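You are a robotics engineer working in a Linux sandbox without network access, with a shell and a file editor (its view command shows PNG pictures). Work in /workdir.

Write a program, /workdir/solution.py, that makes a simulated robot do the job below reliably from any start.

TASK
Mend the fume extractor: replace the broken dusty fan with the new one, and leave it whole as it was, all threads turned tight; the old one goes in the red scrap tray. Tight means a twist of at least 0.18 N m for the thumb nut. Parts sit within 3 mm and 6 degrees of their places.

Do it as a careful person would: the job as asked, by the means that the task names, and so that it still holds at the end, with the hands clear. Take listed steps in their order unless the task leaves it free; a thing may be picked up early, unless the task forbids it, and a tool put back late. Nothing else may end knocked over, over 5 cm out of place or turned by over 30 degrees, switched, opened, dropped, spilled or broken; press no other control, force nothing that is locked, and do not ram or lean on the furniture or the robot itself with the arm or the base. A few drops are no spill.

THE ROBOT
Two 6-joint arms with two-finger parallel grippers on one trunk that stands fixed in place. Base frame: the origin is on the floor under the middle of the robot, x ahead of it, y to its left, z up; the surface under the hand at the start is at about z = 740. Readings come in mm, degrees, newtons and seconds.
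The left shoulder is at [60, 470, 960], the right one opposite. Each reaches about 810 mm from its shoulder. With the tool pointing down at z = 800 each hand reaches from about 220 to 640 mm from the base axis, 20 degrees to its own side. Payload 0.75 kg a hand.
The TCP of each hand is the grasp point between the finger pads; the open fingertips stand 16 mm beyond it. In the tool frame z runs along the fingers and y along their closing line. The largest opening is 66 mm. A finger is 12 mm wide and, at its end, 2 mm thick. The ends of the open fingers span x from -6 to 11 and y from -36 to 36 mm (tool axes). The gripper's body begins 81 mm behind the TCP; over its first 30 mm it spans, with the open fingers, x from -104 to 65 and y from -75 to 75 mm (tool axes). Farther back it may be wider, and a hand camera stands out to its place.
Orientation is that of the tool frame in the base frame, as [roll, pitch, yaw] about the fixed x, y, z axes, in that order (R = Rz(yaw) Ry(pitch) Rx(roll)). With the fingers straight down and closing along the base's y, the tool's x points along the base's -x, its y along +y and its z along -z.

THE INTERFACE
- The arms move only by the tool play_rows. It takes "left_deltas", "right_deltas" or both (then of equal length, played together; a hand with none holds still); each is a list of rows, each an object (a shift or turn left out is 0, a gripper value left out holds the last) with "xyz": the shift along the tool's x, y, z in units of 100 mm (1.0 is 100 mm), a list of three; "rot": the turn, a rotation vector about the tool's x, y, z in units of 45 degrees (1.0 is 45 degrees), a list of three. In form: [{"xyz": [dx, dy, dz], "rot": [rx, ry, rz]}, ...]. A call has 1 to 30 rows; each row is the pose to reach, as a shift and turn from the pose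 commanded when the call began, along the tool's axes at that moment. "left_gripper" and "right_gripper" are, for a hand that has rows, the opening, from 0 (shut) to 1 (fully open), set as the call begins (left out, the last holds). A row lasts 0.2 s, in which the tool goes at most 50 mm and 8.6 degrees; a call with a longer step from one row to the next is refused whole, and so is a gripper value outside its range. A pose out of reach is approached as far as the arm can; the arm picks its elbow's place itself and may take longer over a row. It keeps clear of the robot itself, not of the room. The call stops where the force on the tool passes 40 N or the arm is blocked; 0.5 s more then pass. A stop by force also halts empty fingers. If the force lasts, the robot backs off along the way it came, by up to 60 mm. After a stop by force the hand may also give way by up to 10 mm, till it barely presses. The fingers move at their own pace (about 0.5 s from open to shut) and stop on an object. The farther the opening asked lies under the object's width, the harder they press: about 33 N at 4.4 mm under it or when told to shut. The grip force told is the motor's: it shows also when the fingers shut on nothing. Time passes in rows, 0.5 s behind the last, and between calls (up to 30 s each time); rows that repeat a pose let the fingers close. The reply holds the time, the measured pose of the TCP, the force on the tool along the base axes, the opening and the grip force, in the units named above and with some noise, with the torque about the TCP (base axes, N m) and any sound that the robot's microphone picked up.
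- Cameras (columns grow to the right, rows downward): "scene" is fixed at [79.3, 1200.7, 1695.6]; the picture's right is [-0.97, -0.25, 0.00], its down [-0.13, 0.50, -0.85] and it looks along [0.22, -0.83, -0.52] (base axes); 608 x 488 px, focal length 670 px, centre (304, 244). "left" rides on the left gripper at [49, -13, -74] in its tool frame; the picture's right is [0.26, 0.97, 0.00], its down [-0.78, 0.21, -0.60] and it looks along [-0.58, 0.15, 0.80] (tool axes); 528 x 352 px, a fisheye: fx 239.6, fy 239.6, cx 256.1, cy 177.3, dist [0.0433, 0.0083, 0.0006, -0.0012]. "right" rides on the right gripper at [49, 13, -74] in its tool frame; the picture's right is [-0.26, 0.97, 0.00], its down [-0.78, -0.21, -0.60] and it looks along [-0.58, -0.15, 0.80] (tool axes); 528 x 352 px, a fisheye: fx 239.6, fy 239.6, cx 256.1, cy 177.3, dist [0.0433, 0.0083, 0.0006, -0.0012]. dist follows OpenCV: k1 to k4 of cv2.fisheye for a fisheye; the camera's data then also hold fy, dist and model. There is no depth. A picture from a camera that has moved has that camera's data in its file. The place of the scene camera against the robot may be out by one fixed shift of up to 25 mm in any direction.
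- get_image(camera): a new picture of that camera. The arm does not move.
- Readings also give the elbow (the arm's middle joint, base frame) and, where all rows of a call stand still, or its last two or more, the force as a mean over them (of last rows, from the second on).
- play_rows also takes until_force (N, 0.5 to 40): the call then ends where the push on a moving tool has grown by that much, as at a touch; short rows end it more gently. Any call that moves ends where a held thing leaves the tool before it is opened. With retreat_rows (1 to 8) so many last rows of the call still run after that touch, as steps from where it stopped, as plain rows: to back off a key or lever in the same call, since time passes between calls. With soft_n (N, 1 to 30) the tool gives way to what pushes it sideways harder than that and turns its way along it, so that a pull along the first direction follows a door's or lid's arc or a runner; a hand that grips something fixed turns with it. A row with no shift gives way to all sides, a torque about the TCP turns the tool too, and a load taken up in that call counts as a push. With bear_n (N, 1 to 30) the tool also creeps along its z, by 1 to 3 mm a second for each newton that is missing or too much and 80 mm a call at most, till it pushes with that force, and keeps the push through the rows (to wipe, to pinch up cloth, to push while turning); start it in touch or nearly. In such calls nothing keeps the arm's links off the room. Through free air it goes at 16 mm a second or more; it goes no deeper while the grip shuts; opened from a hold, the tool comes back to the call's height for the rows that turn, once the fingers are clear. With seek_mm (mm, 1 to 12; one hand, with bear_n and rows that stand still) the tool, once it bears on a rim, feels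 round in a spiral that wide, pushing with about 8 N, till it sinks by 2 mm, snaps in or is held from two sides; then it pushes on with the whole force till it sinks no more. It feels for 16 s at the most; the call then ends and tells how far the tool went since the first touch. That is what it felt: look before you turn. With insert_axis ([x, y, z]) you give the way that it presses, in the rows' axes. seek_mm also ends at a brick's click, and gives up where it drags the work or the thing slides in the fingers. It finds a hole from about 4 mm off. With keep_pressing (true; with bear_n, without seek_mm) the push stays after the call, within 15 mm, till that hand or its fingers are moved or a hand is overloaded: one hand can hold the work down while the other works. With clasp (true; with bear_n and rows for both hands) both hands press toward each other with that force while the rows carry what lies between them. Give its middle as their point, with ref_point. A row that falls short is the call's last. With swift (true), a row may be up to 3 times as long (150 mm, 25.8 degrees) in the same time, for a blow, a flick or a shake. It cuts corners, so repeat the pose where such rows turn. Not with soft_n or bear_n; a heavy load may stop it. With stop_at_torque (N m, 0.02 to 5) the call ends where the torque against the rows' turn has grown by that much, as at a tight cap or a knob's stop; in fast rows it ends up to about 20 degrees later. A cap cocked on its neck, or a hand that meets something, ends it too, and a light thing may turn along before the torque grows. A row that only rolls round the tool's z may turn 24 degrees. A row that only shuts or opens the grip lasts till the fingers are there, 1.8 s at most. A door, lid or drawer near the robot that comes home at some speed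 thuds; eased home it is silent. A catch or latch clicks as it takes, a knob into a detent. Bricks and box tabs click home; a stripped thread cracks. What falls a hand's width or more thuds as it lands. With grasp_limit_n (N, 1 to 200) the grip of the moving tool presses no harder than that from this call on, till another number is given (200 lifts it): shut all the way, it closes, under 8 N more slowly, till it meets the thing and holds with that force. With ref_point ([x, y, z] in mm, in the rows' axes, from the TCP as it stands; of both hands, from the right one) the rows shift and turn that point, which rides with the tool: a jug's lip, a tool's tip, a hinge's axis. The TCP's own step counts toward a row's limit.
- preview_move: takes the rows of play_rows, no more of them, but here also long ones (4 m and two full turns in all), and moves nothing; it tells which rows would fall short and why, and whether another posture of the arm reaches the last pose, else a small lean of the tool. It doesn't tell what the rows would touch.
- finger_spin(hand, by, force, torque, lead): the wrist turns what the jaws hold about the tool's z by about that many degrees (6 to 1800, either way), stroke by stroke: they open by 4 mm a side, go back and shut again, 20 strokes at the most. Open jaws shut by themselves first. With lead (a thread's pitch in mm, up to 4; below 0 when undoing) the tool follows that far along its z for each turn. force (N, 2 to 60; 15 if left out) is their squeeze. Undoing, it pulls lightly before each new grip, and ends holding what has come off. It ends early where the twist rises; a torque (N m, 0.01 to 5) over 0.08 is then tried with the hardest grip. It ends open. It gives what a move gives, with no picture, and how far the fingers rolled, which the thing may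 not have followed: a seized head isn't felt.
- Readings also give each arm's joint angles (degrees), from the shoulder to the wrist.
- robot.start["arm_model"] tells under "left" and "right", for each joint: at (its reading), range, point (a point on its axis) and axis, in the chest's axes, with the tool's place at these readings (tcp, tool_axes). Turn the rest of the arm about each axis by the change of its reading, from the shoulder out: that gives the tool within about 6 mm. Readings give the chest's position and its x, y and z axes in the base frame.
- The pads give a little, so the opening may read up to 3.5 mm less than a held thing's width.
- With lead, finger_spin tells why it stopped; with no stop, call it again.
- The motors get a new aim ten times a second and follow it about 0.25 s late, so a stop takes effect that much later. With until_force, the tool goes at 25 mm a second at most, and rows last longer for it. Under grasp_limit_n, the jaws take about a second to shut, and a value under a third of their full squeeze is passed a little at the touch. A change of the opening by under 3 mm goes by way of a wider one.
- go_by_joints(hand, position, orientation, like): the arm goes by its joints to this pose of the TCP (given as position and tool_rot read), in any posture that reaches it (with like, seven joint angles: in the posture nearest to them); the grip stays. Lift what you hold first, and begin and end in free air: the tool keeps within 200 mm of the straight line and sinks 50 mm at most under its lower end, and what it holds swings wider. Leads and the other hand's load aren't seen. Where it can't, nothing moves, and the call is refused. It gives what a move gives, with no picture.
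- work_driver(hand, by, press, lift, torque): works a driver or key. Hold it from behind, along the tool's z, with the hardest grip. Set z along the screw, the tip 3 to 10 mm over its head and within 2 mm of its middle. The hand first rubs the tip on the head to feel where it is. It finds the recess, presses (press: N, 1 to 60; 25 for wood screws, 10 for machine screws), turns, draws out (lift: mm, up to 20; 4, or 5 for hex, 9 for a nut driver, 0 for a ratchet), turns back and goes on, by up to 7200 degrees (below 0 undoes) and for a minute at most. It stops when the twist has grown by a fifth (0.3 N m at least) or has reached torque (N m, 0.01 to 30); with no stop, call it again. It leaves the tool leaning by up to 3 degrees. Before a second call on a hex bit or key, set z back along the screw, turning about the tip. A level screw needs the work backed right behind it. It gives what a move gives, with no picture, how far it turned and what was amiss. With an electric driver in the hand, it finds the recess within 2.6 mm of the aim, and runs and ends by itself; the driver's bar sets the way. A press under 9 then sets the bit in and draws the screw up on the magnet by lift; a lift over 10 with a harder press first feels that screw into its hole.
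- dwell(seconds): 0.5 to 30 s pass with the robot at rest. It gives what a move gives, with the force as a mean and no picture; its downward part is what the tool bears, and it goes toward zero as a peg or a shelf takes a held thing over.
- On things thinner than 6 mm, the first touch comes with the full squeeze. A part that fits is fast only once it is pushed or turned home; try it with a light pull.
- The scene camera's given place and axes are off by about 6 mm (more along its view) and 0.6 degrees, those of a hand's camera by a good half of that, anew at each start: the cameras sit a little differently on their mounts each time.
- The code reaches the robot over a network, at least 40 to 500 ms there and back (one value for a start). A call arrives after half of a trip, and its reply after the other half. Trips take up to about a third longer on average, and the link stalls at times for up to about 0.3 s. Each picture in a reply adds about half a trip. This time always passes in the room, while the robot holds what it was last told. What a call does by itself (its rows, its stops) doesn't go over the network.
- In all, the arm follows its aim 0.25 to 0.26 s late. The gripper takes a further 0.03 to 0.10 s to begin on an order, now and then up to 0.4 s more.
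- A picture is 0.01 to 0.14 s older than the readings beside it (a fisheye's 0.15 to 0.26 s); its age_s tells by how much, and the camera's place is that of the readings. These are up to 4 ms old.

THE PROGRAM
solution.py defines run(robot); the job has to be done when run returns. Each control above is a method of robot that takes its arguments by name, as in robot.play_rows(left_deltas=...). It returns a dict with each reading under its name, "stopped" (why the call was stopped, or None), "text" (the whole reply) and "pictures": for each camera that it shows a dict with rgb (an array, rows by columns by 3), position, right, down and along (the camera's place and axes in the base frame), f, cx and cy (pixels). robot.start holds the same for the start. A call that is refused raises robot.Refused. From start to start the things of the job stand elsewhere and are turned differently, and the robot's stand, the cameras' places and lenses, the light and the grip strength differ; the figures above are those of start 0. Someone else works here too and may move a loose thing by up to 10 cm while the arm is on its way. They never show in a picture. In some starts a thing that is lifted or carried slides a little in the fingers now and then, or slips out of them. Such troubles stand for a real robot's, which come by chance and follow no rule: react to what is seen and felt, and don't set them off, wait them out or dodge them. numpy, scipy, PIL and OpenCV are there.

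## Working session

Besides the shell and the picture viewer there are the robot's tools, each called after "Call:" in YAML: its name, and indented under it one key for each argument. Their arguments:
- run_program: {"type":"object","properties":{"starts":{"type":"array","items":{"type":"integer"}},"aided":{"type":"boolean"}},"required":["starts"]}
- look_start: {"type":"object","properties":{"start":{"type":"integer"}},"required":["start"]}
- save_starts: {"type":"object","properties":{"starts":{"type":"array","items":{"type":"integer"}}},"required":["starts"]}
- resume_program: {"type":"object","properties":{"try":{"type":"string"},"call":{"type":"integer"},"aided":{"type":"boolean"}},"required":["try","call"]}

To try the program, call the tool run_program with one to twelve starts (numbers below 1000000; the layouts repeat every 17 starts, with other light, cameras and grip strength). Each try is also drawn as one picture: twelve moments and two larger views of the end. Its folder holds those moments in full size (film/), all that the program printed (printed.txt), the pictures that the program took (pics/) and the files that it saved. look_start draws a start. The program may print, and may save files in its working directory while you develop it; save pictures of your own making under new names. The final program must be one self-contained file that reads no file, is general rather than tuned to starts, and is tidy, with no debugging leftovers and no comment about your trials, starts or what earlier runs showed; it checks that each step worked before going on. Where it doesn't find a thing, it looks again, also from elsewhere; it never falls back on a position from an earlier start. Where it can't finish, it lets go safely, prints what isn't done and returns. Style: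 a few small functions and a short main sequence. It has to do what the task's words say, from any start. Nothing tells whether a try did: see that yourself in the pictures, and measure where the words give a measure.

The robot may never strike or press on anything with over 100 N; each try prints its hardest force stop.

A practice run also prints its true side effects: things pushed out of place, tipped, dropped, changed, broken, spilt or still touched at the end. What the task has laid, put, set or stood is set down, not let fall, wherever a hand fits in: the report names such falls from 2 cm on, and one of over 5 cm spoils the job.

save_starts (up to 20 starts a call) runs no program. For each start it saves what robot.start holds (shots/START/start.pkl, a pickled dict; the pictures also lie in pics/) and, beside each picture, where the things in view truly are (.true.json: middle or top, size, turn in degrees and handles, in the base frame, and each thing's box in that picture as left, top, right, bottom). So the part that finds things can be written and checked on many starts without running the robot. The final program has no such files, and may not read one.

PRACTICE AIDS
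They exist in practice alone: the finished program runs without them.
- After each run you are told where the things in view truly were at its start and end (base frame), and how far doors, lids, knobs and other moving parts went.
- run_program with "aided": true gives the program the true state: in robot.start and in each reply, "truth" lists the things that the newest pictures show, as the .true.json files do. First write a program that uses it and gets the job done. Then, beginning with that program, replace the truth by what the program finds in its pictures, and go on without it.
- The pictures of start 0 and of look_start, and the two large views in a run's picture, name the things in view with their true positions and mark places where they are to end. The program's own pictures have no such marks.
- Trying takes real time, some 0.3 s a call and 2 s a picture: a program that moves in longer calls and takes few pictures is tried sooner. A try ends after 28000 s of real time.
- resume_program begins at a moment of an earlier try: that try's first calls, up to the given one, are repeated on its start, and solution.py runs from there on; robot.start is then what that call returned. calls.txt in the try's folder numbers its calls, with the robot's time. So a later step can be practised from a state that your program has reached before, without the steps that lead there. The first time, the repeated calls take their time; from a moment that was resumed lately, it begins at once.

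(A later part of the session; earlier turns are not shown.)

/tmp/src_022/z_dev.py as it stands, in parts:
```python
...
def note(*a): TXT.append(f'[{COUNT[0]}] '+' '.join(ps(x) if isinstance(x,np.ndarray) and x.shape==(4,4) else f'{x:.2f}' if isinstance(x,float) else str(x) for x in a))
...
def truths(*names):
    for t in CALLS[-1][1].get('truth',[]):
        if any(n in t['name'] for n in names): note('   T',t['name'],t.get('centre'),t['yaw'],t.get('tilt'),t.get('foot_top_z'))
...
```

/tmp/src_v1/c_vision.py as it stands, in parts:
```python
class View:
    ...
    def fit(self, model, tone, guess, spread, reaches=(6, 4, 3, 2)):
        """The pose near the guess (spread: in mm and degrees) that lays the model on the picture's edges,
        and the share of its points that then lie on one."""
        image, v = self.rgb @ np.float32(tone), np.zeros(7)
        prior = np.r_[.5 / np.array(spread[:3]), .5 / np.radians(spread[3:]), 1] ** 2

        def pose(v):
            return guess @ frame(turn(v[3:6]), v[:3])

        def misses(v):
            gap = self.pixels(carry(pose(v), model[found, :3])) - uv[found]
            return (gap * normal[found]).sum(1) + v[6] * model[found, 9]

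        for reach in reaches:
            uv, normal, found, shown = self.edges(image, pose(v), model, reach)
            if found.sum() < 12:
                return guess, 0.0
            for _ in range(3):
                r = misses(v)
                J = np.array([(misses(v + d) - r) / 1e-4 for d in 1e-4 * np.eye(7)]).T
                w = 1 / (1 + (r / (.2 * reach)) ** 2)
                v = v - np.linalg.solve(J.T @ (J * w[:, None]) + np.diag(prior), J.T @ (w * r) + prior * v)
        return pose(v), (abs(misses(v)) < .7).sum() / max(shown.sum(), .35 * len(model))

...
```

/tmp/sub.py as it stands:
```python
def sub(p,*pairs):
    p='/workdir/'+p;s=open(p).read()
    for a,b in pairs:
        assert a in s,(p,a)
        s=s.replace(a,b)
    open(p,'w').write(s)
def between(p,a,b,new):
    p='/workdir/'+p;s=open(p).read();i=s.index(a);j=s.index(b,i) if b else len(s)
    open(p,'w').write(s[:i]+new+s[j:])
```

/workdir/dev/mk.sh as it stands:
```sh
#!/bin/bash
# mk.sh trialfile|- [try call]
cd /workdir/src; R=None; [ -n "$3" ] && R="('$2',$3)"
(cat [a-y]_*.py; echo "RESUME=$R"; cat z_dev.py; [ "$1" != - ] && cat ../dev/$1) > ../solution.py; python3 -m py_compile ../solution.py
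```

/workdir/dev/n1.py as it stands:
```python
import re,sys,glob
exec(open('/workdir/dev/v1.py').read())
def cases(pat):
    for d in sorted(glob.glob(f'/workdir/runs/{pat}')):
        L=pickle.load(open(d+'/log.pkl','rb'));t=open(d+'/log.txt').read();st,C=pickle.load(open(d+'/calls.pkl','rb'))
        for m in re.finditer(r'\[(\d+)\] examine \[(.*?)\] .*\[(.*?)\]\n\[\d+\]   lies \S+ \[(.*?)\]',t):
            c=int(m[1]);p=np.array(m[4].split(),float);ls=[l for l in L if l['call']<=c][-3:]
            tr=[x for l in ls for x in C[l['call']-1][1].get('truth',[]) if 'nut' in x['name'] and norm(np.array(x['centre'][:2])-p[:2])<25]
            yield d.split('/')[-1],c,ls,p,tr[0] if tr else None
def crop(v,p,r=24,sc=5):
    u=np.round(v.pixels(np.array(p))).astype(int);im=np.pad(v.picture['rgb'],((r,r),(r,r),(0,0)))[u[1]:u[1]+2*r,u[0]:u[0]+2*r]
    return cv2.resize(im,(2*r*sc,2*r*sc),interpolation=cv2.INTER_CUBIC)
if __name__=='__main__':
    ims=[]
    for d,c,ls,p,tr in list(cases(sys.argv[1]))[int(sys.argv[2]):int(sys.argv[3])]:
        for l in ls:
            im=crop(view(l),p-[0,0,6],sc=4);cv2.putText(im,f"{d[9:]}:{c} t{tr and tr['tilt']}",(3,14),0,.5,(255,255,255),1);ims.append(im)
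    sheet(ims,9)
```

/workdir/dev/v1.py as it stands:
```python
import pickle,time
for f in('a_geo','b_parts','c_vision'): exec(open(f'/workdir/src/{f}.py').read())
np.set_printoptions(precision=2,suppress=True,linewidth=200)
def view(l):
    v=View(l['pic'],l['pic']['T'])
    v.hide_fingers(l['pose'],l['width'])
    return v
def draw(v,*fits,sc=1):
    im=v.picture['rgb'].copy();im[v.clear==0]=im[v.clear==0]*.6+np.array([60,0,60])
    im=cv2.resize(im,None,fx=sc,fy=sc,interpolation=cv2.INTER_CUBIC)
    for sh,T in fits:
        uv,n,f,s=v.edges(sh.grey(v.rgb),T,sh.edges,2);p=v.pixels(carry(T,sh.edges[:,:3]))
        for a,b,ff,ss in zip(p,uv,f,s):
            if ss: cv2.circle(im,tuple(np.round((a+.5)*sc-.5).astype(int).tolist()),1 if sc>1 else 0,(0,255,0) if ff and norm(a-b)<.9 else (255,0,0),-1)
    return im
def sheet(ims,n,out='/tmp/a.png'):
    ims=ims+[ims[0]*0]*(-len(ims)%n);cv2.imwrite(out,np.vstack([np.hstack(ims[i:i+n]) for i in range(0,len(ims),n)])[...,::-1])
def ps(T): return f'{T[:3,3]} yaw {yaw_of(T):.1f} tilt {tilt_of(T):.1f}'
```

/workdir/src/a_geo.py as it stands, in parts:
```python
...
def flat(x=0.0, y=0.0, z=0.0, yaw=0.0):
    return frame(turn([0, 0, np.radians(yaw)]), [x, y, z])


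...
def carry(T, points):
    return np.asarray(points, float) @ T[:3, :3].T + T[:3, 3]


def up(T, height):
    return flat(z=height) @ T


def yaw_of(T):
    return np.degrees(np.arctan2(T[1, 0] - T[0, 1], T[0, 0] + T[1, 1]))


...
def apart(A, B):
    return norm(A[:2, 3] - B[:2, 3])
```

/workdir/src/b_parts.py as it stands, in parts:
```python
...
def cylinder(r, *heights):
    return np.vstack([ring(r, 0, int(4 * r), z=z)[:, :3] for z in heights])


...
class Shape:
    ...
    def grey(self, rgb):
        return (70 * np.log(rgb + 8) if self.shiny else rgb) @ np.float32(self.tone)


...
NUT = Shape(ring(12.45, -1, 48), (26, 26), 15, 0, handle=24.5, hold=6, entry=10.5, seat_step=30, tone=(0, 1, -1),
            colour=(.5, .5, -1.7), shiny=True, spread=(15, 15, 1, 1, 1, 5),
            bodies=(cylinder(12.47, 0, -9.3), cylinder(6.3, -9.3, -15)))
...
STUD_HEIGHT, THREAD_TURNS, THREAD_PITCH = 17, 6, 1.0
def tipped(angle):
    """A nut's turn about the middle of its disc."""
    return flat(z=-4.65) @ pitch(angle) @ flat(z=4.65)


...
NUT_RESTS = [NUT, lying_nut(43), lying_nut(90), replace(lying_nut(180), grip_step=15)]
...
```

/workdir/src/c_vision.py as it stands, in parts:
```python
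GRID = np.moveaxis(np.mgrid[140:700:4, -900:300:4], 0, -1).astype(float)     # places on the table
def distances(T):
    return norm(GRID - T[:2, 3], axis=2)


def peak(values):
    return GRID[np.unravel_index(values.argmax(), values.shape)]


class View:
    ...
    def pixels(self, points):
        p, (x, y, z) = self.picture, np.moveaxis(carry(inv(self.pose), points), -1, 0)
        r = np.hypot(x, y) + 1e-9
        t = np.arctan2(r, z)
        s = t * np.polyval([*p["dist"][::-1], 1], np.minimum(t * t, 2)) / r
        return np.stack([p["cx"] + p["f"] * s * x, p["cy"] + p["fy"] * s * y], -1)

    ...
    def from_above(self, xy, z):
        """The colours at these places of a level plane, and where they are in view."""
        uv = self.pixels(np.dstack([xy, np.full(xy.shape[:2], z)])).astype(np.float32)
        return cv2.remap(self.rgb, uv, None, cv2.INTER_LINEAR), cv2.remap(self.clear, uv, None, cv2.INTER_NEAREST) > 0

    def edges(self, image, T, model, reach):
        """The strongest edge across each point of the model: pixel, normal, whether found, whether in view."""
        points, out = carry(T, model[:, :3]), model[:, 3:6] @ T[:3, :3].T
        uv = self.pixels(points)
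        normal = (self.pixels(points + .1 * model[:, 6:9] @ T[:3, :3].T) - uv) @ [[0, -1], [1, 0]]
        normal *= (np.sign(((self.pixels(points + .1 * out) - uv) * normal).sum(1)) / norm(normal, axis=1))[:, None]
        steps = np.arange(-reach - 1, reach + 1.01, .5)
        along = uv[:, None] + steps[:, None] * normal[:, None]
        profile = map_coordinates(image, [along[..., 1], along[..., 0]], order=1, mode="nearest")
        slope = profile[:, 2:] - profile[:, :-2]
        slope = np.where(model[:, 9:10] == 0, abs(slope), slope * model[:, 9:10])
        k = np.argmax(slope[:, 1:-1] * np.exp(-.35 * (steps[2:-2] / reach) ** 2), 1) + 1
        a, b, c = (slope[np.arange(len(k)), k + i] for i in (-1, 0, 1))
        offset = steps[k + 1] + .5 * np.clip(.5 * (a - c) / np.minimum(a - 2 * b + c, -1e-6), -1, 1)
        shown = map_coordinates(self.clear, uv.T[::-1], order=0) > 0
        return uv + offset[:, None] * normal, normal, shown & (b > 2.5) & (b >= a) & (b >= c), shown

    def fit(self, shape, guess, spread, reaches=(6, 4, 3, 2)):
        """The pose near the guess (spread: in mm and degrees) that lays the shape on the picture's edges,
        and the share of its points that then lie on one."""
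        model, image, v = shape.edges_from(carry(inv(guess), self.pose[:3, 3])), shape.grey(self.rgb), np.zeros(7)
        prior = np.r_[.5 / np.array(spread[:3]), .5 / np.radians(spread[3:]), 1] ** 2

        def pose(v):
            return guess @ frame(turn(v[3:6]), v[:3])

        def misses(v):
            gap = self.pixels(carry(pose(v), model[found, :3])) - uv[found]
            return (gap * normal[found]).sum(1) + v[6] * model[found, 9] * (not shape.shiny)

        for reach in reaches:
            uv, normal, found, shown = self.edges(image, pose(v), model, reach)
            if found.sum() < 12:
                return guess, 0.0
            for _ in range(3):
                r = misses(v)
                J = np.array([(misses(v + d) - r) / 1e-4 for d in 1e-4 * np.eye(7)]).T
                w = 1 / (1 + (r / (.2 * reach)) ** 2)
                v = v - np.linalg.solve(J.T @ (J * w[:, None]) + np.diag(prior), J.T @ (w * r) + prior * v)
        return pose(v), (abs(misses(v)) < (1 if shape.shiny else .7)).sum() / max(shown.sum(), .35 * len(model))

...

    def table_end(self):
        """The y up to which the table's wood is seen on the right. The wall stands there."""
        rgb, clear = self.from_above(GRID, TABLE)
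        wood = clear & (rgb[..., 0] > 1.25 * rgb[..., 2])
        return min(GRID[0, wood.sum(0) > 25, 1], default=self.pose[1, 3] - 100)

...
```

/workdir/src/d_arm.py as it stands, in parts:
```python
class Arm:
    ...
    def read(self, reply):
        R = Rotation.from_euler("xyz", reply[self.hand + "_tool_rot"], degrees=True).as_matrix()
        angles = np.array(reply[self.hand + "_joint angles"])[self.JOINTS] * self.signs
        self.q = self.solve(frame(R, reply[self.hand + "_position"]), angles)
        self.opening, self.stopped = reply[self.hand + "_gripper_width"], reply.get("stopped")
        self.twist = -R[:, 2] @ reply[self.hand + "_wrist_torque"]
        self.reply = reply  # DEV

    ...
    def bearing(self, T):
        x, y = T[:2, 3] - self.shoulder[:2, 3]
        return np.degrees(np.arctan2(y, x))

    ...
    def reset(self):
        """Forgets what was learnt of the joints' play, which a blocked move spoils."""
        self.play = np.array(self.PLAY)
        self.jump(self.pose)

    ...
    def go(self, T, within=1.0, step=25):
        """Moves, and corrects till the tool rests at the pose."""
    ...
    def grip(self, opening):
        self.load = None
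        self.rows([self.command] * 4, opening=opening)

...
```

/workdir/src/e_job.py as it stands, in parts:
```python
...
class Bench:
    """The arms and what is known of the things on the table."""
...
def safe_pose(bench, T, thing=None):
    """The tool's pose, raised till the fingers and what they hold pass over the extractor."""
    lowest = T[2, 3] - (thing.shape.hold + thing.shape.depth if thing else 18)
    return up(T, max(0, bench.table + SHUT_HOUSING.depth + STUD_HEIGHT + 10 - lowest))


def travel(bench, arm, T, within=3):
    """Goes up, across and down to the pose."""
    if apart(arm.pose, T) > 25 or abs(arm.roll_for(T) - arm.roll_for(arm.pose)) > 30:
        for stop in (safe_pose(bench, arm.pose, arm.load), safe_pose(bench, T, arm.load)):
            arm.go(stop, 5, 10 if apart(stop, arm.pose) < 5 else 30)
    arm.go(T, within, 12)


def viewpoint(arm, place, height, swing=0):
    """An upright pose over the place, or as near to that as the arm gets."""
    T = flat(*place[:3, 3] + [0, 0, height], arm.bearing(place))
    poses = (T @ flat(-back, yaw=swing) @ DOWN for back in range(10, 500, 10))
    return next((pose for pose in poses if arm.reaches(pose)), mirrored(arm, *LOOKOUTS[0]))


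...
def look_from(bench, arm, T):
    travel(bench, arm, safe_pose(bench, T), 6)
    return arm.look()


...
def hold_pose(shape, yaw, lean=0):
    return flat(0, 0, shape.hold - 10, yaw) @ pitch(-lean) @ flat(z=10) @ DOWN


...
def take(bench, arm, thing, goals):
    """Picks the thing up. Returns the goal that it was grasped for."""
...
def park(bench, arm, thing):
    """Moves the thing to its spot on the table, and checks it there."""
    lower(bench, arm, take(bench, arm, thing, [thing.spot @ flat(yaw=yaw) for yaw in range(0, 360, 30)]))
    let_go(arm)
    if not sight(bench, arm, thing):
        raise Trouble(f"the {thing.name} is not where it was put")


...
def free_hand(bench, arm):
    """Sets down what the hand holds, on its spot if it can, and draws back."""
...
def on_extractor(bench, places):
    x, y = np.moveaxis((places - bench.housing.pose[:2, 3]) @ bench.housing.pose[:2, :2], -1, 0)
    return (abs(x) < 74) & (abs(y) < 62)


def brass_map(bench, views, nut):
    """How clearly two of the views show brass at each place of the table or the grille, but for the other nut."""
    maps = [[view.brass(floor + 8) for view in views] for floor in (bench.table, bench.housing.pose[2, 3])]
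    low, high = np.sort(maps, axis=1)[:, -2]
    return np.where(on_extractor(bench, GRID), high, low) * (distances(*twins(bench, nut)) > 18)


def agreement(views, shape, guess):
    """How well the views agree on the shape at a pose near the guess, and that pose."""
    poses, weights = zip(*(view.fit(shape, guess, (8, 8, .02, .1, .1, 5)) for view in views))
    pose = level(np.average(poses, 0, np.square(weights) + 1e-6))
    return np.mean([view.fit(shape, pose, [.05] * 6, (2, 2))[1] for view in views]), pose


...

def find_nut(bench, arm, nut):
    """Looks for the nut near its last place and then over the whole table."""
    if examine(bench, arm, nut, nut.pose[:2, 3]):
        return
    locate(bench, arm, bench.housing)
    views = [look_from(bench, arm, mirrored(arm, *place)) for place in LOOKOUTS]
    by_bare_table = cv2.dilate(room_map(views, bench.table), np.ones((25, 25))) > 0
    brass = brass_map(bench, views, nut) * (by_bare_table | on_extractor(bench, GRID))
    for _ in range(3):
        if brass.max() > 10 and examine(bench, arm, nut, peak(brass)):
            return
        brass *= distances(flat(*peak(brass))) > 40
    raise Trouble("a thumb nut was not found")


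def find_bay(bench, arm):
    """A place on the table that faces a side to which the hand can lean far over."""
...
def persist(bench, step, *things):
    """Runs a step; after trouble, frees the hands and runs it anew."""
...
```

View /tmp/a.png

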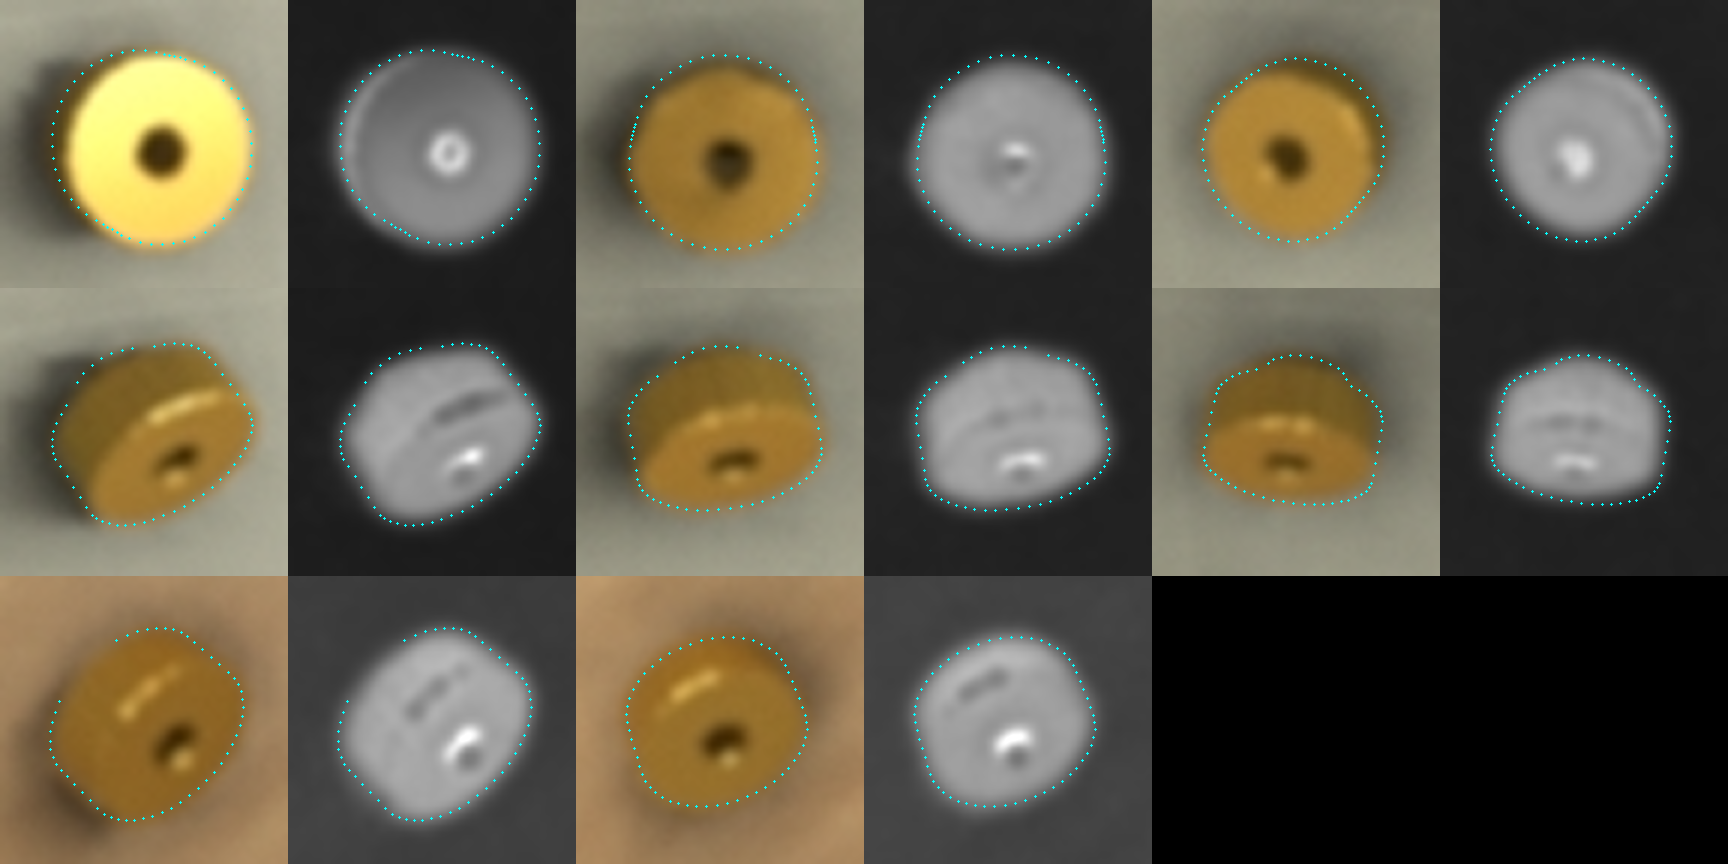

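```bash
cd /workdir; cat > /tmp/p3.py <<'E'
exec(open('/tmp/sub.py').read())
sub('src/c_vision.py',
('''        k = np.argmax(slope[:, 1:-1] * np.exp(-.35 * (steps[2:-2] / reach) ** 2), 1) + 1
''','''        crests = slope[:, 1:-1] * (slope[:, 1:-1] >= np.maximum(slope[:, :-2], slope[:, 2:]))
        k = np.argmax(crests * np.exp(-.35 * (steps[2:-2] / reach) ** 2), 1) + 1
'''),
("(abs(misses(v)) < (1 if shape.shiny else .7))","(abs(misses(v)) < .7)"))
E
python3 /tmp/p3.py; cat > dev/n2.py <<'E'
exec(open('/workdir/dev/n1.py').read().split("if __name__")[0])
def hole(view,shape,T):
    F=T@tipped(shape.tilt);eye=carry(inv(F),view.pose[:3,3])
    z=0 if eye[2]>-7.5 else -15
    if not hasattr(view,'bh'): view.bh=cv2.morphologyEx(np.log(view.rgb[...,1]+8),cv2.MORPH_BLACKHAT,np.ones((13,13)))
    return np.mean(map_coordinates(view.bh,view.pixels(carry(F,cylinder(1,z))).T[::-1],order=1))*(abs(eye[2]+7.5)>.25*norm(eye))
n=0
for d,c,ls,p,tr in cases(sys.argv[1]):
    n+=1
    if tr and tr['tilt']==0 and n%int(sys.argv[2]): continue
    V=[view(l) for l in ls];floor=p[2]-15;s='';t0=time.time()
    for sh in NUT_RESTS:
        best=(-9,)
        for yaw in range(0,360,30 if sh.tilt%180 else 360):
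            fs=[v.fit(sh,flat(*p[:2],floor+sh.depth,yaw),(8,8,.02,.1,.1,2)) for v in V]
            q=np.mean([q for T,q in fs]);h=np.mean([hole(v,sh,T)*(q>0) for v,(T,q) in zip(V,fs)])
            best=max(best,(q+h/2,q,h,yaw))
        s+=f' | {sh.tilt}: {best[0]:.2f} q{best[1]:.2f} h{best[2]:.2f} y{best[3]}'
    print(d,c,tr and tr['tilt'],s,round(time.time()-t0,1))
E
python3 dev/n2.py '023*' 3
```

```text
023_start16 214 0  | 0.0: 1.12 q0.64 h0.96 y0 | 43: 0.92 q0.61 h0.61 y60 | 90: 0.51 q0.48 h0.06 y330 | 180: 0.95 q0.71 h0.48 y0 1.1
023_start16 284 44  | 0.0: 0.65 q0.46 h0.39 y0 | 43: 0.80 q0.62 h0.35 y0 | 90: 0.58 q0.52 h0.12 y0 | 180: 0.72 q0.54 h0.36 y0 1.1
023_start16 322 44  | 0.0: 0.42 q0.35 h0.14 y0 | 43: 0.61 q0.47 h0.28 y0 | 90: 0.34 q0.30 h0.07 y330 | 180: 0.50 q0.46 h0.08 y0 0.9
023_start3 183 0  | 0.0: 1.30 q0.71 h1.17 y0 | 43: 1.06 q0.79 h0.55 y210 | 90: 0.59 q0.49 h0.19 y30 | 180: 0.90 q0.68 h0.45 y0 1.3
023_start3 307 0  | 0.0: 1.27 q0.62 h1.30 y0 | 43: 1.04 q0.49 h1.09 y30 | 90: 0.52 q0.42 h0.20 y240 | 180: 0.90 q0.64 h0.51 y0 1.2
023_start3 402 0  | 0.0: 1.28 q0.65 h1.26 y0 | 43: 1.03 q0.61 h0.82 y270 | 90: 0.54 q0.41 h0.26 y210 | 180: 0.92 q0.64 h0.56 y0 1.2
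023_start3 488 0  | 0.0: 1.31 q0.67 h1.27 y0 | 43: 1.04 q0.73 h0.62 y240 | 90: 0.55 q0.46 h0.17 y210 | 180: 0.96 q0.70 h0.52 y0 1.2
023_start3 583 0  | 0.0: 1.29 q0.66 h1.26 y0 | 43: 1.07 q0.61 h0.92 y270 | 90: 0.60 q0.46 h0.28 y210 | 180: 0.96 q0.65 h0.62 y0 1.2
023_start3 665 0  | 0.0: 1.32 q0.71 h1.23 y0 | 43: 1.02 q0.51 h1.02 y30 | 90: 0.53 q0.47 h0.12 y300 | 180: 0.90 q0.65 h0.50 y0 1.1
023_start9 243 0  | 0.0: 1.23 q0.56 h1.33 y0 | 43: 1.08 q0.49 h1.18 y30 | 90: 0.49 q0.43 h0.13 y30 | 180: 0.91 q0.55 h0.73 y0 1.8
023_start9 312 0  | 0.0: 1.23 q0.55 h1.35 y0 | 43: 1.07 q0.49 h1.17 y30 | 90: 0.47 q0.47 h0.00 y120 | 180: 0.90 q0.54 h0.71 y0 1.9
023_start9 406 0  | 0.0: 0.79 q0.49 h0.61 y0 | 43: 0.75 q0.53 h0.44 y120 | 90: 0.40 q0.35 h0.09 y120 | 180: 0.60 q0.45 h0.32 y0 1.5
```

```bash
cd /workdir; cat > dev/n4.py <<'E'
exec(open('/workdir/dev/n1.py').read().split("if __name__")[0])
def likeness(view,shape,T):
    F=T@tipped(shape.tilt);eye=carry(inv(F),view.pose[:3,3])
    if not hasattr(view,'bh'):
        view.bh=cv2.morphologyEx(np.log(view.rgb[...,1]+8),cv2.MORPH_BLACKHAT,np.ones((13,13)));view.tone=NUT.grey(view.rgb)
    centre=view.pixels(carry(F,[0,0,-4.65]));r=int(20*view.picture['f']/norm(eye))
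    def paint(*bodies):
        im=np.zeros((8*r+4,8*r+4),np.uint8)
        for b in bodies: cv2.fillConvexPoly(im,cv2.convexHull(np.int32((view.pixels(carry(F,b))-centre+r+.5)*4)),255)
        return cv2.GaussianBlur(cv2.resize(im,None,fx=.5,fy=.5,interpolation=cv2.INTER_AREA).astype(np.float32),(0,0),3)
    def patch(im): return cv2.resize(cv2.getRectSubPix(im,(2*r+13,2*r+13),tuple(centre)),None,fx=2,fy=2)
    sil=paint(*NUT.bodies);a=cv2.matchTemplate(patch(view.tone),sil,cv2.TM_CCOEFF_NORMED)
    i=np.unravel_index(a.argmax(),a.shape)
    h=paint(cylinder(2.5,0 if eye[2]>-7.5 else -15))
    b=cv2.matchTemplate(patch(view.bh),h/h.sum(),cv2.TM_CCORR)*(abs(eye[2]+7.5)>.25*norm(eye))
    return a[i],b[i]
if __name__=='__main__':
 n=0
 for d,c,ls,p,tr in cases(sys.argv[1]):
    n+=1
    if tr and tr['tilt']==0 and n%int(sys.argv[2]): continue
    V=[view(l) for l in ls];V=[v for v in V if v.clear[tuple(np.int32(v.pixels(p))[::-1])]];floor=p[2]-15;s='';t0=time.time()
    for sh in NUT_RESTS:
        best=(-9,)
        for yaw in range(0,360,15 if sh.tilt%180 else 360):
            q,h=np.mean([likeness(v,sh,flat(*p[:2],floor+sh.depth,yaw)) for v in V],0)
            best=max(best,(q+h/30,q,h,yaw))
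        s+=f' | {sh.tilt}: {best[0]:.3f} q{best[1]:.3f} h{best[2]:.2f} y{best[3]}'
    print(d,c,tr and tr['tilt'],s,round(time.time()-t0,1))
E
python3 dev/n4.py '023*' 3
```

```text
023_start16 214 0  | 0.0: 0.966 q0.945 h0.63 y0 | 43: 0.955 q0.939 h0.47 y150 | 90: 0.904 q0.903 h0.01 y180 | 180: 0.955 q0.941 h0.42 y0 0.4
023_start16 284 44  | 0.0: 0.932 q0.927 h0.14 y0 | 43: 0.998 q0.988 h0.30 y15 | 90: 0.976 q0.972 h0.14 y15 | 180: 0.945 q0.937 h0.22 y0 0.3
023_start16 322 44  | 0.0: 0.969 q0.963 h0.17 y0 | 43: 0.995 q0.982 h0.37 y15 | 90: 0.944 q0.939 h0.17 y315 | 180: 0.973 q0.969 h0.10 y0 0.2
023_start3 183 0  | 0.0: 0.944 q0.915 h0.85 y0 | 43: 0.936 q0.915 h0.63 y150 | 90: 0.875 q0.875 h0.01 y180 | 180: 0.930 q0.910 h0.61 y0 0.3
023_start3 307 0  | 0.0: 0.870 q0.841 h0.86 y0 | 43: 0.852 q0.841 h0.33 y210 | 90: 0.813 q0.810 h0.07 y15 | 180: 0.860 q0.835 h0.74 y0 0.4
023_start3 402 0  | 0.0: 0.820 q0.789 h0.92 y0 | 43: 0.802 q0.779 h0.67 y135 | 90: 0.741 q0.740 h0.01 y165 | 180: 0.812 q0.787 h0.74 y0 0.4
023_start3 488 0  | 0.0: 0.887 q0.859 h0.85 y0 | 43: 0.873 q0.853 h0.62 y150 | 90: 0.800 q0.797 h0.08 y15 | 180: 0.876 q0.853 h0.72 y0 0.4
023_start3 583 0  | 0.0: 0.787 q0.754 h0.99 y0 | 43: 0.762 q0.740 h0.65 y150 | 90: 0.720 q0.720 h0.02 y165 | 180: 0.788 q0.762 h0.78 y0 0.3
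023_start3 665 0  | 0.0: 0.875 q0.848 h0.83 y0 | 43: 0.860 q0.841 h0.58 y135 | 90: 0.801 q0.799 h0.07 y15 | 180: 0.856 q0.832 h0.72 y0 0.3
023_start9 243 0  | 0.0: 0.794 q0.771 h0.67 y0 | 43: 0.791 q0.766 h0.75 y75 | 90: 0.762 q0.760 h0.06 y0 | 180: 0.786 q0.769 h0.51 y0 0.3
023_start9 312 0  | 0.0: 0.799 q0.776 h0.69 y0 | 43: 0.795 q0.772 h0.71 y60 | 90: 0.756 q0.754 h0.06 y0 | 180: 0.792 q0.775 h0.49 y0 0.3
023_start9 406 0  | 0.0: 0.996 q0.973 h0.70 y0 | 43: 0.984 q0.970 h0.42 y105 | 90: 0.917 q0.915 h0.05 y315 | 180: 0.981 q0.967 h0.41 y0 0.2
```

```bash
cd /workdir; cat > /tmp/p4.py <<'E'
exec(open('/tmp/sub.py').read())
sub('src/c_vision.py',
("(abs(misses(v)) < .7)","(abs(misses(v)) < (1 if shape.shiny else .7))"),
('''    def table_end(self):''','''    def likeness(self, shape, T):
        """How well a nut's outline and dark hole fit the picture, at the pose shifted by -10 to 10 mm each way."""
        def shadow(*bodies):
            image = np.zeros((204, 204), np.float32)
            for body in bodies:
                rays = carry(axis, body) - eye
                places = eye + rays * (z - eye[2]) / rays[:, 2:] - T[:3, 3]
                cv2.fillConvexPoly(image, cv2.convexHull(np.int32(102 + 4 * places[:, 1::-1])), 1)
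            return cv2.GaussianBlur(cv2.resize(image, (51, 51), interpolation=cv2.INTER_AREA), (0, 0), 1.3)

        eye, axis, z = self.pose[:3, 3], T @ tipped(shape.tilt), T[2, 3] - 4.65
        rgb, _ = self.from_above(T[:2, 3] + np.moveaxis(np.mgrid[-35:36, -35:36], 0, -1), z)
        score = cv2.matchTemplate(shape.grey(rgb), shadow(*NUT.bodies), cv2.TM_CCOEFF_NORMED)
        facing = axis[:3, 2] @ (eye - T[:3, 3]) / norm(eye - T[:3, 3])
        if abs(facing) > .25:
            dark = cv2.morphologyEx(np.log(rgb[..., 1] + 8), cv2.MORPH_BLACKHAT, np.ones((11, 11)))
            hole = shadow(cylinder(2.5, 0 if facing > 0 else -NUT.depth))
            score += .07 * cv2.matchTemplate(dark, hole / hole.sum(), cv2.TM_CCORR)
        return cv2.dilate(score, np.ones((3, 3)))

    def table_end(self):'''))
between('src/e_job.py','def agreement(','def find_nut(','''def best_rest(views, place, floors):
    """The way of lying, the pose and the score with which a nut near the place fits the views best."""
    guesses = [(shape, flat(*place, floor + shape.depth, yaw)) for shape in NUT_RESTS for floor in floors
               for yaw in range(0, 360, 10 if shape.tilt % 180 else 360)]
    scores = np.array([[view.likeness(*guess) for view in views] for guess in guesses])
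    weights = np.maximum(scores.max((0, 2, 3)) - .8, 1e-3)     # A view may be hidden or dazzled.
    scores = np.average(scores, 1, weights)
    k, i, j = np.unravel_index(scores.argmax(), scores.shape)
    note("  lies", weights, *[f"{r.tilt}: {max(s.max() for s, g in zip(scores, guesses) if g[0] is r):.3f};" for r in NUT_RESTS], flat(i - 10, j - 10) @ guesses[k][1])  # DEV
    return guesses[k][0], flat(i - 10, j - 10) @ guesses[k][1], scores.max()


def examine(bench, arm, nut, place):
    """Looks at the place from three sides. Tells whether the nut is there, and notes how it lies."""
    arm.grip(66)
    for _ in range(2):
        T = flat(*place, bench.table, arm.bearing(flat(*place)))
        views = [look_from(bench, arm, viewpoint(arm, T @ flat(yaw=swing) @ flat(-60), 0, swing)) for swing in (-110, 0, 110)]
        brass = brass_map(bench, views, nut) * (distances(T) < 150)
        note("examine", T, brass.max(), peak(brass))  # DEV
        if brass.max() < 10:
            return False
        place = GRID[(distances(flat(*peak(brass))) < 20) & (brass > brass.max() / 2)].mean(0)
        if apart(T, flat(*place)) < 30:
            top = bench.housing.pose[2, 3]
            floors = [top, top + THREAD_TURNS * THREAD_PITCH] if on_extractor(bench, place) else [bench.table]
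            shape, pose, score = best_rest(views, place, floors)
            truths("nut")  # DEV
            if score > .85:
                nut.shape, nut.pose = shape, pose
                return True
    return False


''')
E
python3 /tmp/p4.py; cat > dev/t20.py <<'E'
def trial(robot):
    bench=Bench(robot);arm=bench.right;nut=bench.nuts[0]
    for s in [(survey,),(unscrew,nut),(lift_out,nut)]: persist(bench,*s)
    rng=np.random.default_rng(int(bench.housing.pose[0,3]))
    for k in range(3):
        try:
            take(bench,arm,nut,[nut.pose])
            lean=rng.uniform(60,85)
            T=up(flat(*nut.spot[:3,3],arm.bearing(nut.spot)+rng.choice([-1,1])*rng.uniform(60,90)),rng.uniform(90,110))@hold_pose(NUT,0,-lean)
            if T[1,3]-200*T[1,2]<arm.wall+150: T=flat(*T[:3,3],0)@flat(yaw=170)@inv(flat(*T[:3,3]))@T
            arm.go(safe_pose(bench,arm.pose@flat()),5);arm.go(T,5);note('DROP',lean);nut.pose=arm.pose@inv(nut.grasp);arm.grip(45)
            free_hand(bench,arm)
            persist(bench,locate,nut)
        except Trouble as t:
            note('TROUBLE',t);arm.reset();free_hand(bench,arm)
E
dev/mk.sh t20.py
```

```text
(no output)
```

```bash
cd /workdir; cat > dev/t20.py <<'E'
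def trial(robot):
    bench=Bench(robot);arm=bench.right;nut=bench.nuts[0]
    for s in [(survey,),(unscrew,nut),(lift_out,nut)]: persist(bench,*s)
    rng=np.random.default_rng(int(bench.housing.pose[0,3]))
    for k in range(2):
        try:
            bay=find_bay(bench,arm);nut.spot=up(bay,15);park(bench,arm,nut);nut.pose=flat(*nut.pose[:3,3],yaw_of(bay))
            goal=up(bay,17)@flat(yaw=180)@tipped(-80)
            take(bench,arm,nut,[goal])
            travel(bench,arm,up(goal,70)@nut.grasp)
            lean=rng.uniform(110,118) if k==0 else rng.uniform(60,100)
            arm.go(up(bay,17+60)@flat(yaw=180)@tipped(-lean)@nut.grasp,4);note('DROP',lean);nut.pose=arm.pose@inv(nut.grasp);arm.grip(45)
            free_hand(bench,arm)
            persist(bench,locate,nut)
        except Trouble as t:
            note('TROUBLE',t);arm.reset();free_hand(bench,arm)
E
dev/mk.sh t20.py
```

```text
(no output)
```

Call:
run_program:
  starts: [9,16,3,6]
  aided: true

```text
start 9: the program ran to its end; ended at 769 s after 422 calls; force stops 1, the hardest at 40 N; side effects: none; picture: runs/024_start9/film.png
truly, at the start (base frame, mm): extractor housing middle [391.0, -60.0, 789.0], turned -75.0 degrees; new fan middle [522.0, -307.0, 758.0], turned -161.0 degrees; carbon filter middle [391.0, -60.0, 805.0], turned -75.0 degrees; extractor grille middle [391.0, -60.0, 828.0], turned -75.0 degrees; thumb nut middle [375.0, 0.0, 829.0], turned -75.0 degrees; thumb nut middle [407.0, -119.0, 829.0], turned -75.0 degrees; scrap top [395.0, 143.0, 744.0], turned -66.0 degrees; red scrap tray middle [395.0, 143.0, 755.0], turned -66.0 degrees; leaflet middle [716.0, -21.0, 873.0], turned -94.0 degrees
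truly, at the end (base frame, mm): extractor housing middle [391.0, -60.0, 789.0], turned -75.0 degrees; new fan middle [522.0, -307.0, 758.0], turned -161.0 degrees; carbon filter middle [391.0, -60.0, 805.0], turned -75.0 degrees; extractor grille middle [391.0, -60.0, 828.0], turned -75.0 degrees; thumb nut middle [375.0, 0.0, 829.0], turned -75.0 degrees; thumb nut middle [328.0, -343.0, 747.0], turned 131.0 degrees; scrap top [395.0, 143.0, 744.0], turned -66.0 degrees; yellow plug middle [434.0, 560.0, 746.0], turned -90.0 degrees; safety goggles middle [780.0, -517.0, 777.0], turned -105.0 degrees; red scrap tray middle [395.0, 143.0, 755.0], turned -66.0 degrees

start 16: the program ran to its end; ended at 459 s after 256 calls; force stops 0; side effects: none; picture: runs/024_start16/film.png
truly, at the start (base frame, mm): extractor housing middle [320.0, -270.0, 789.0], turned -48.0 degrees; new fan middle [400.0, -507.0, 758.0], turned -71.0 degrees; carbon filter middle [320.0, -270.0, 805.0], turned -48.0 degrees; extractor grille middle [320.0, -270.0, 828.0], turned -48.0 degrees; thumb nut middle [278.0, -224.0, 829.0], turned -48.0 degrees; thumb nut middle [361.0, -316.0, 829.0], turned -48.0 degrees; scrap top [318.0, -29.0, 744.0], turned 57.0 degrees; red scrap tray middle [318.0, -29.0, 755.0], turned 57.0 degrees; leaflet middle [623.0, -130.0, 873.0], turned -97.0 degrees; green plug middle [334.0, 296.0, 746.0], turned -90.0 degrees
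truly, at the end (base frame, mm): extractor housing middle [319.0, -270.0, 789.0], turned -48.0 degrees; new fan middle [400.0, -507.0, 758.0], turned -71.0 degrees; carbon filter middle [320.0, -270.0, 805.0], turned -48.0 degrees; extractor grille middle [319.0, -270.0, 828.0], turned -48.0 degrees; thumb nut middle [278.0, -224.0, 829.0], turned -48.0 degrees; thumb nut middle [431.0, -710.0, 747.0], turned 55.0 degrees; scrap top [318.0, -29.0, 744.0], turned 57.0 degrees; safety goggles middle [680.0, -667.0, 777.0], turned -105.0 degrees; yellow plug middle [334.0, 410.0, 746.0], turned -90.0 degrees; green plug middle [334.0, 296.0, 746.0], turned -90.0 degrees; wiring chart middle [644.0, 590.0, 906.0], turned -90.0 degrees

start 3: the program ran to its end; ended at 337 s after 221 calls; force stops 0; side effects: none; picture: runs/024_start3/film.png
truly, at the start (base frame, mm): extractor housing middle [294.0, -76.0, 789.0], turned -36.0 degrees; new fan middle [495.0, -62.0, 758.0], turned 90.0 degrees; carbon filter middle [294.0, -76.0, 805.0], turned -36.0 degrees; extractor grille middle [294.0, -76.0, 828.0], turned -36.0 degrees; thumb nut middle [244.0, -39.0, 829.0], turned -36.0 degrees; thumb nut middle [344.0, -113.0, 829.0], turned -36.0 degrees; scrap top [489.0, 250.0, 744.0], turned -70.0 degrees; red scrap tray middle [489.0, 250.0, 755.0], turned -70.0 degrees
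truly, at the end (base frame, mm): extractor housing middle [294.0, -77.0, 789.0], turned -36.0 degrees; new fan middle [495.0, -62.0, 758.0], turned 90.0 degrees; carbon filter middle [295.0, -77.0, 805.0], turned -36.0 degrees; extractor grille middle [294.0, -77.0, 828.0], turned -36.0 degrees; thumb nut middle [244.0, -40.0, 829.0], turned -36.0 degrees; thumb nut middle [294.0, -476.0, 747.0], turned -89.0 degrees; scrap top [489.0, 250.0, 744.0], turned -70.0 degrees; green plug middle [384.0, 496.0, 746.0], turned -90.0 degrees; yellow plug middle [384.0, 610.0, 746.0], turned -90.0 degrees; safety goggles middle [730.0, -468.0, 777.0], turned -105.0 degrees; red scrap tray middle [489.0, 250.0, 755.0], turned -70.0 degrees

start 6: the program ran to its end; ended at 358 s after 187 calls; force stops 0; side effects: none; picture: runs/024_start6/film.png
truly, at the start (base frame, mm): extractor housing middle [297.0, -221.0, 789.0], turned -96.0 degrees; new fan middle [259.0, -406.0, 758.0], turned -165.0 degrees; carbon filter middle [297.0, -221.0, 805.0], turned -96.0 degrees; extractor grille middle [297.0, -221.0, 828.0], turned -96.0 degrees; thumb nut middle [303.0, -159.0, 829.0], turned -96.0 degrees; thumb nut middle [291.0, -282.0, 829.0], turned -96.0 degrees; scrap top [326.0, 75.0, 744.0], turned -71.0 degrees; red scrap tray middle [326.0, 75.0, 755.0], turned -71.0 degrees; leaflet middle [600.0, -263.0, 873.0], turned -85.0 degrees
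truly, at the end (base frame, mm): extractor housing middle [295.0, -220.0, 789.0], turned -95.0 degrees; new fan middle [259.0, -406.0, 758.0], turned -165.0 degrees; carbon filter middle [295.0, -220.0, 805.0], turned -95.0 degrees; extractor grille middle [295.0, -220.0, 828.0], turned -95.0 degrees; thumb nut middle [478.0, -577.0, 747.0], turned -155.0 degrees; thumb nut middle [290.0, -281.0, 829.0], turned -95.0 degrees; scrap top [326.0, 75.0, 744.0], turned -71.0 degrees; yellow plug middle [384.0, 460.0, 746.0], turned -90.0 degrees; green plug middle [384.0, 346.0, 746.0], turned -90.0 degrees; safety goggles middle [730.0, -617.0, 777.0], turned -105.0 degrees
```

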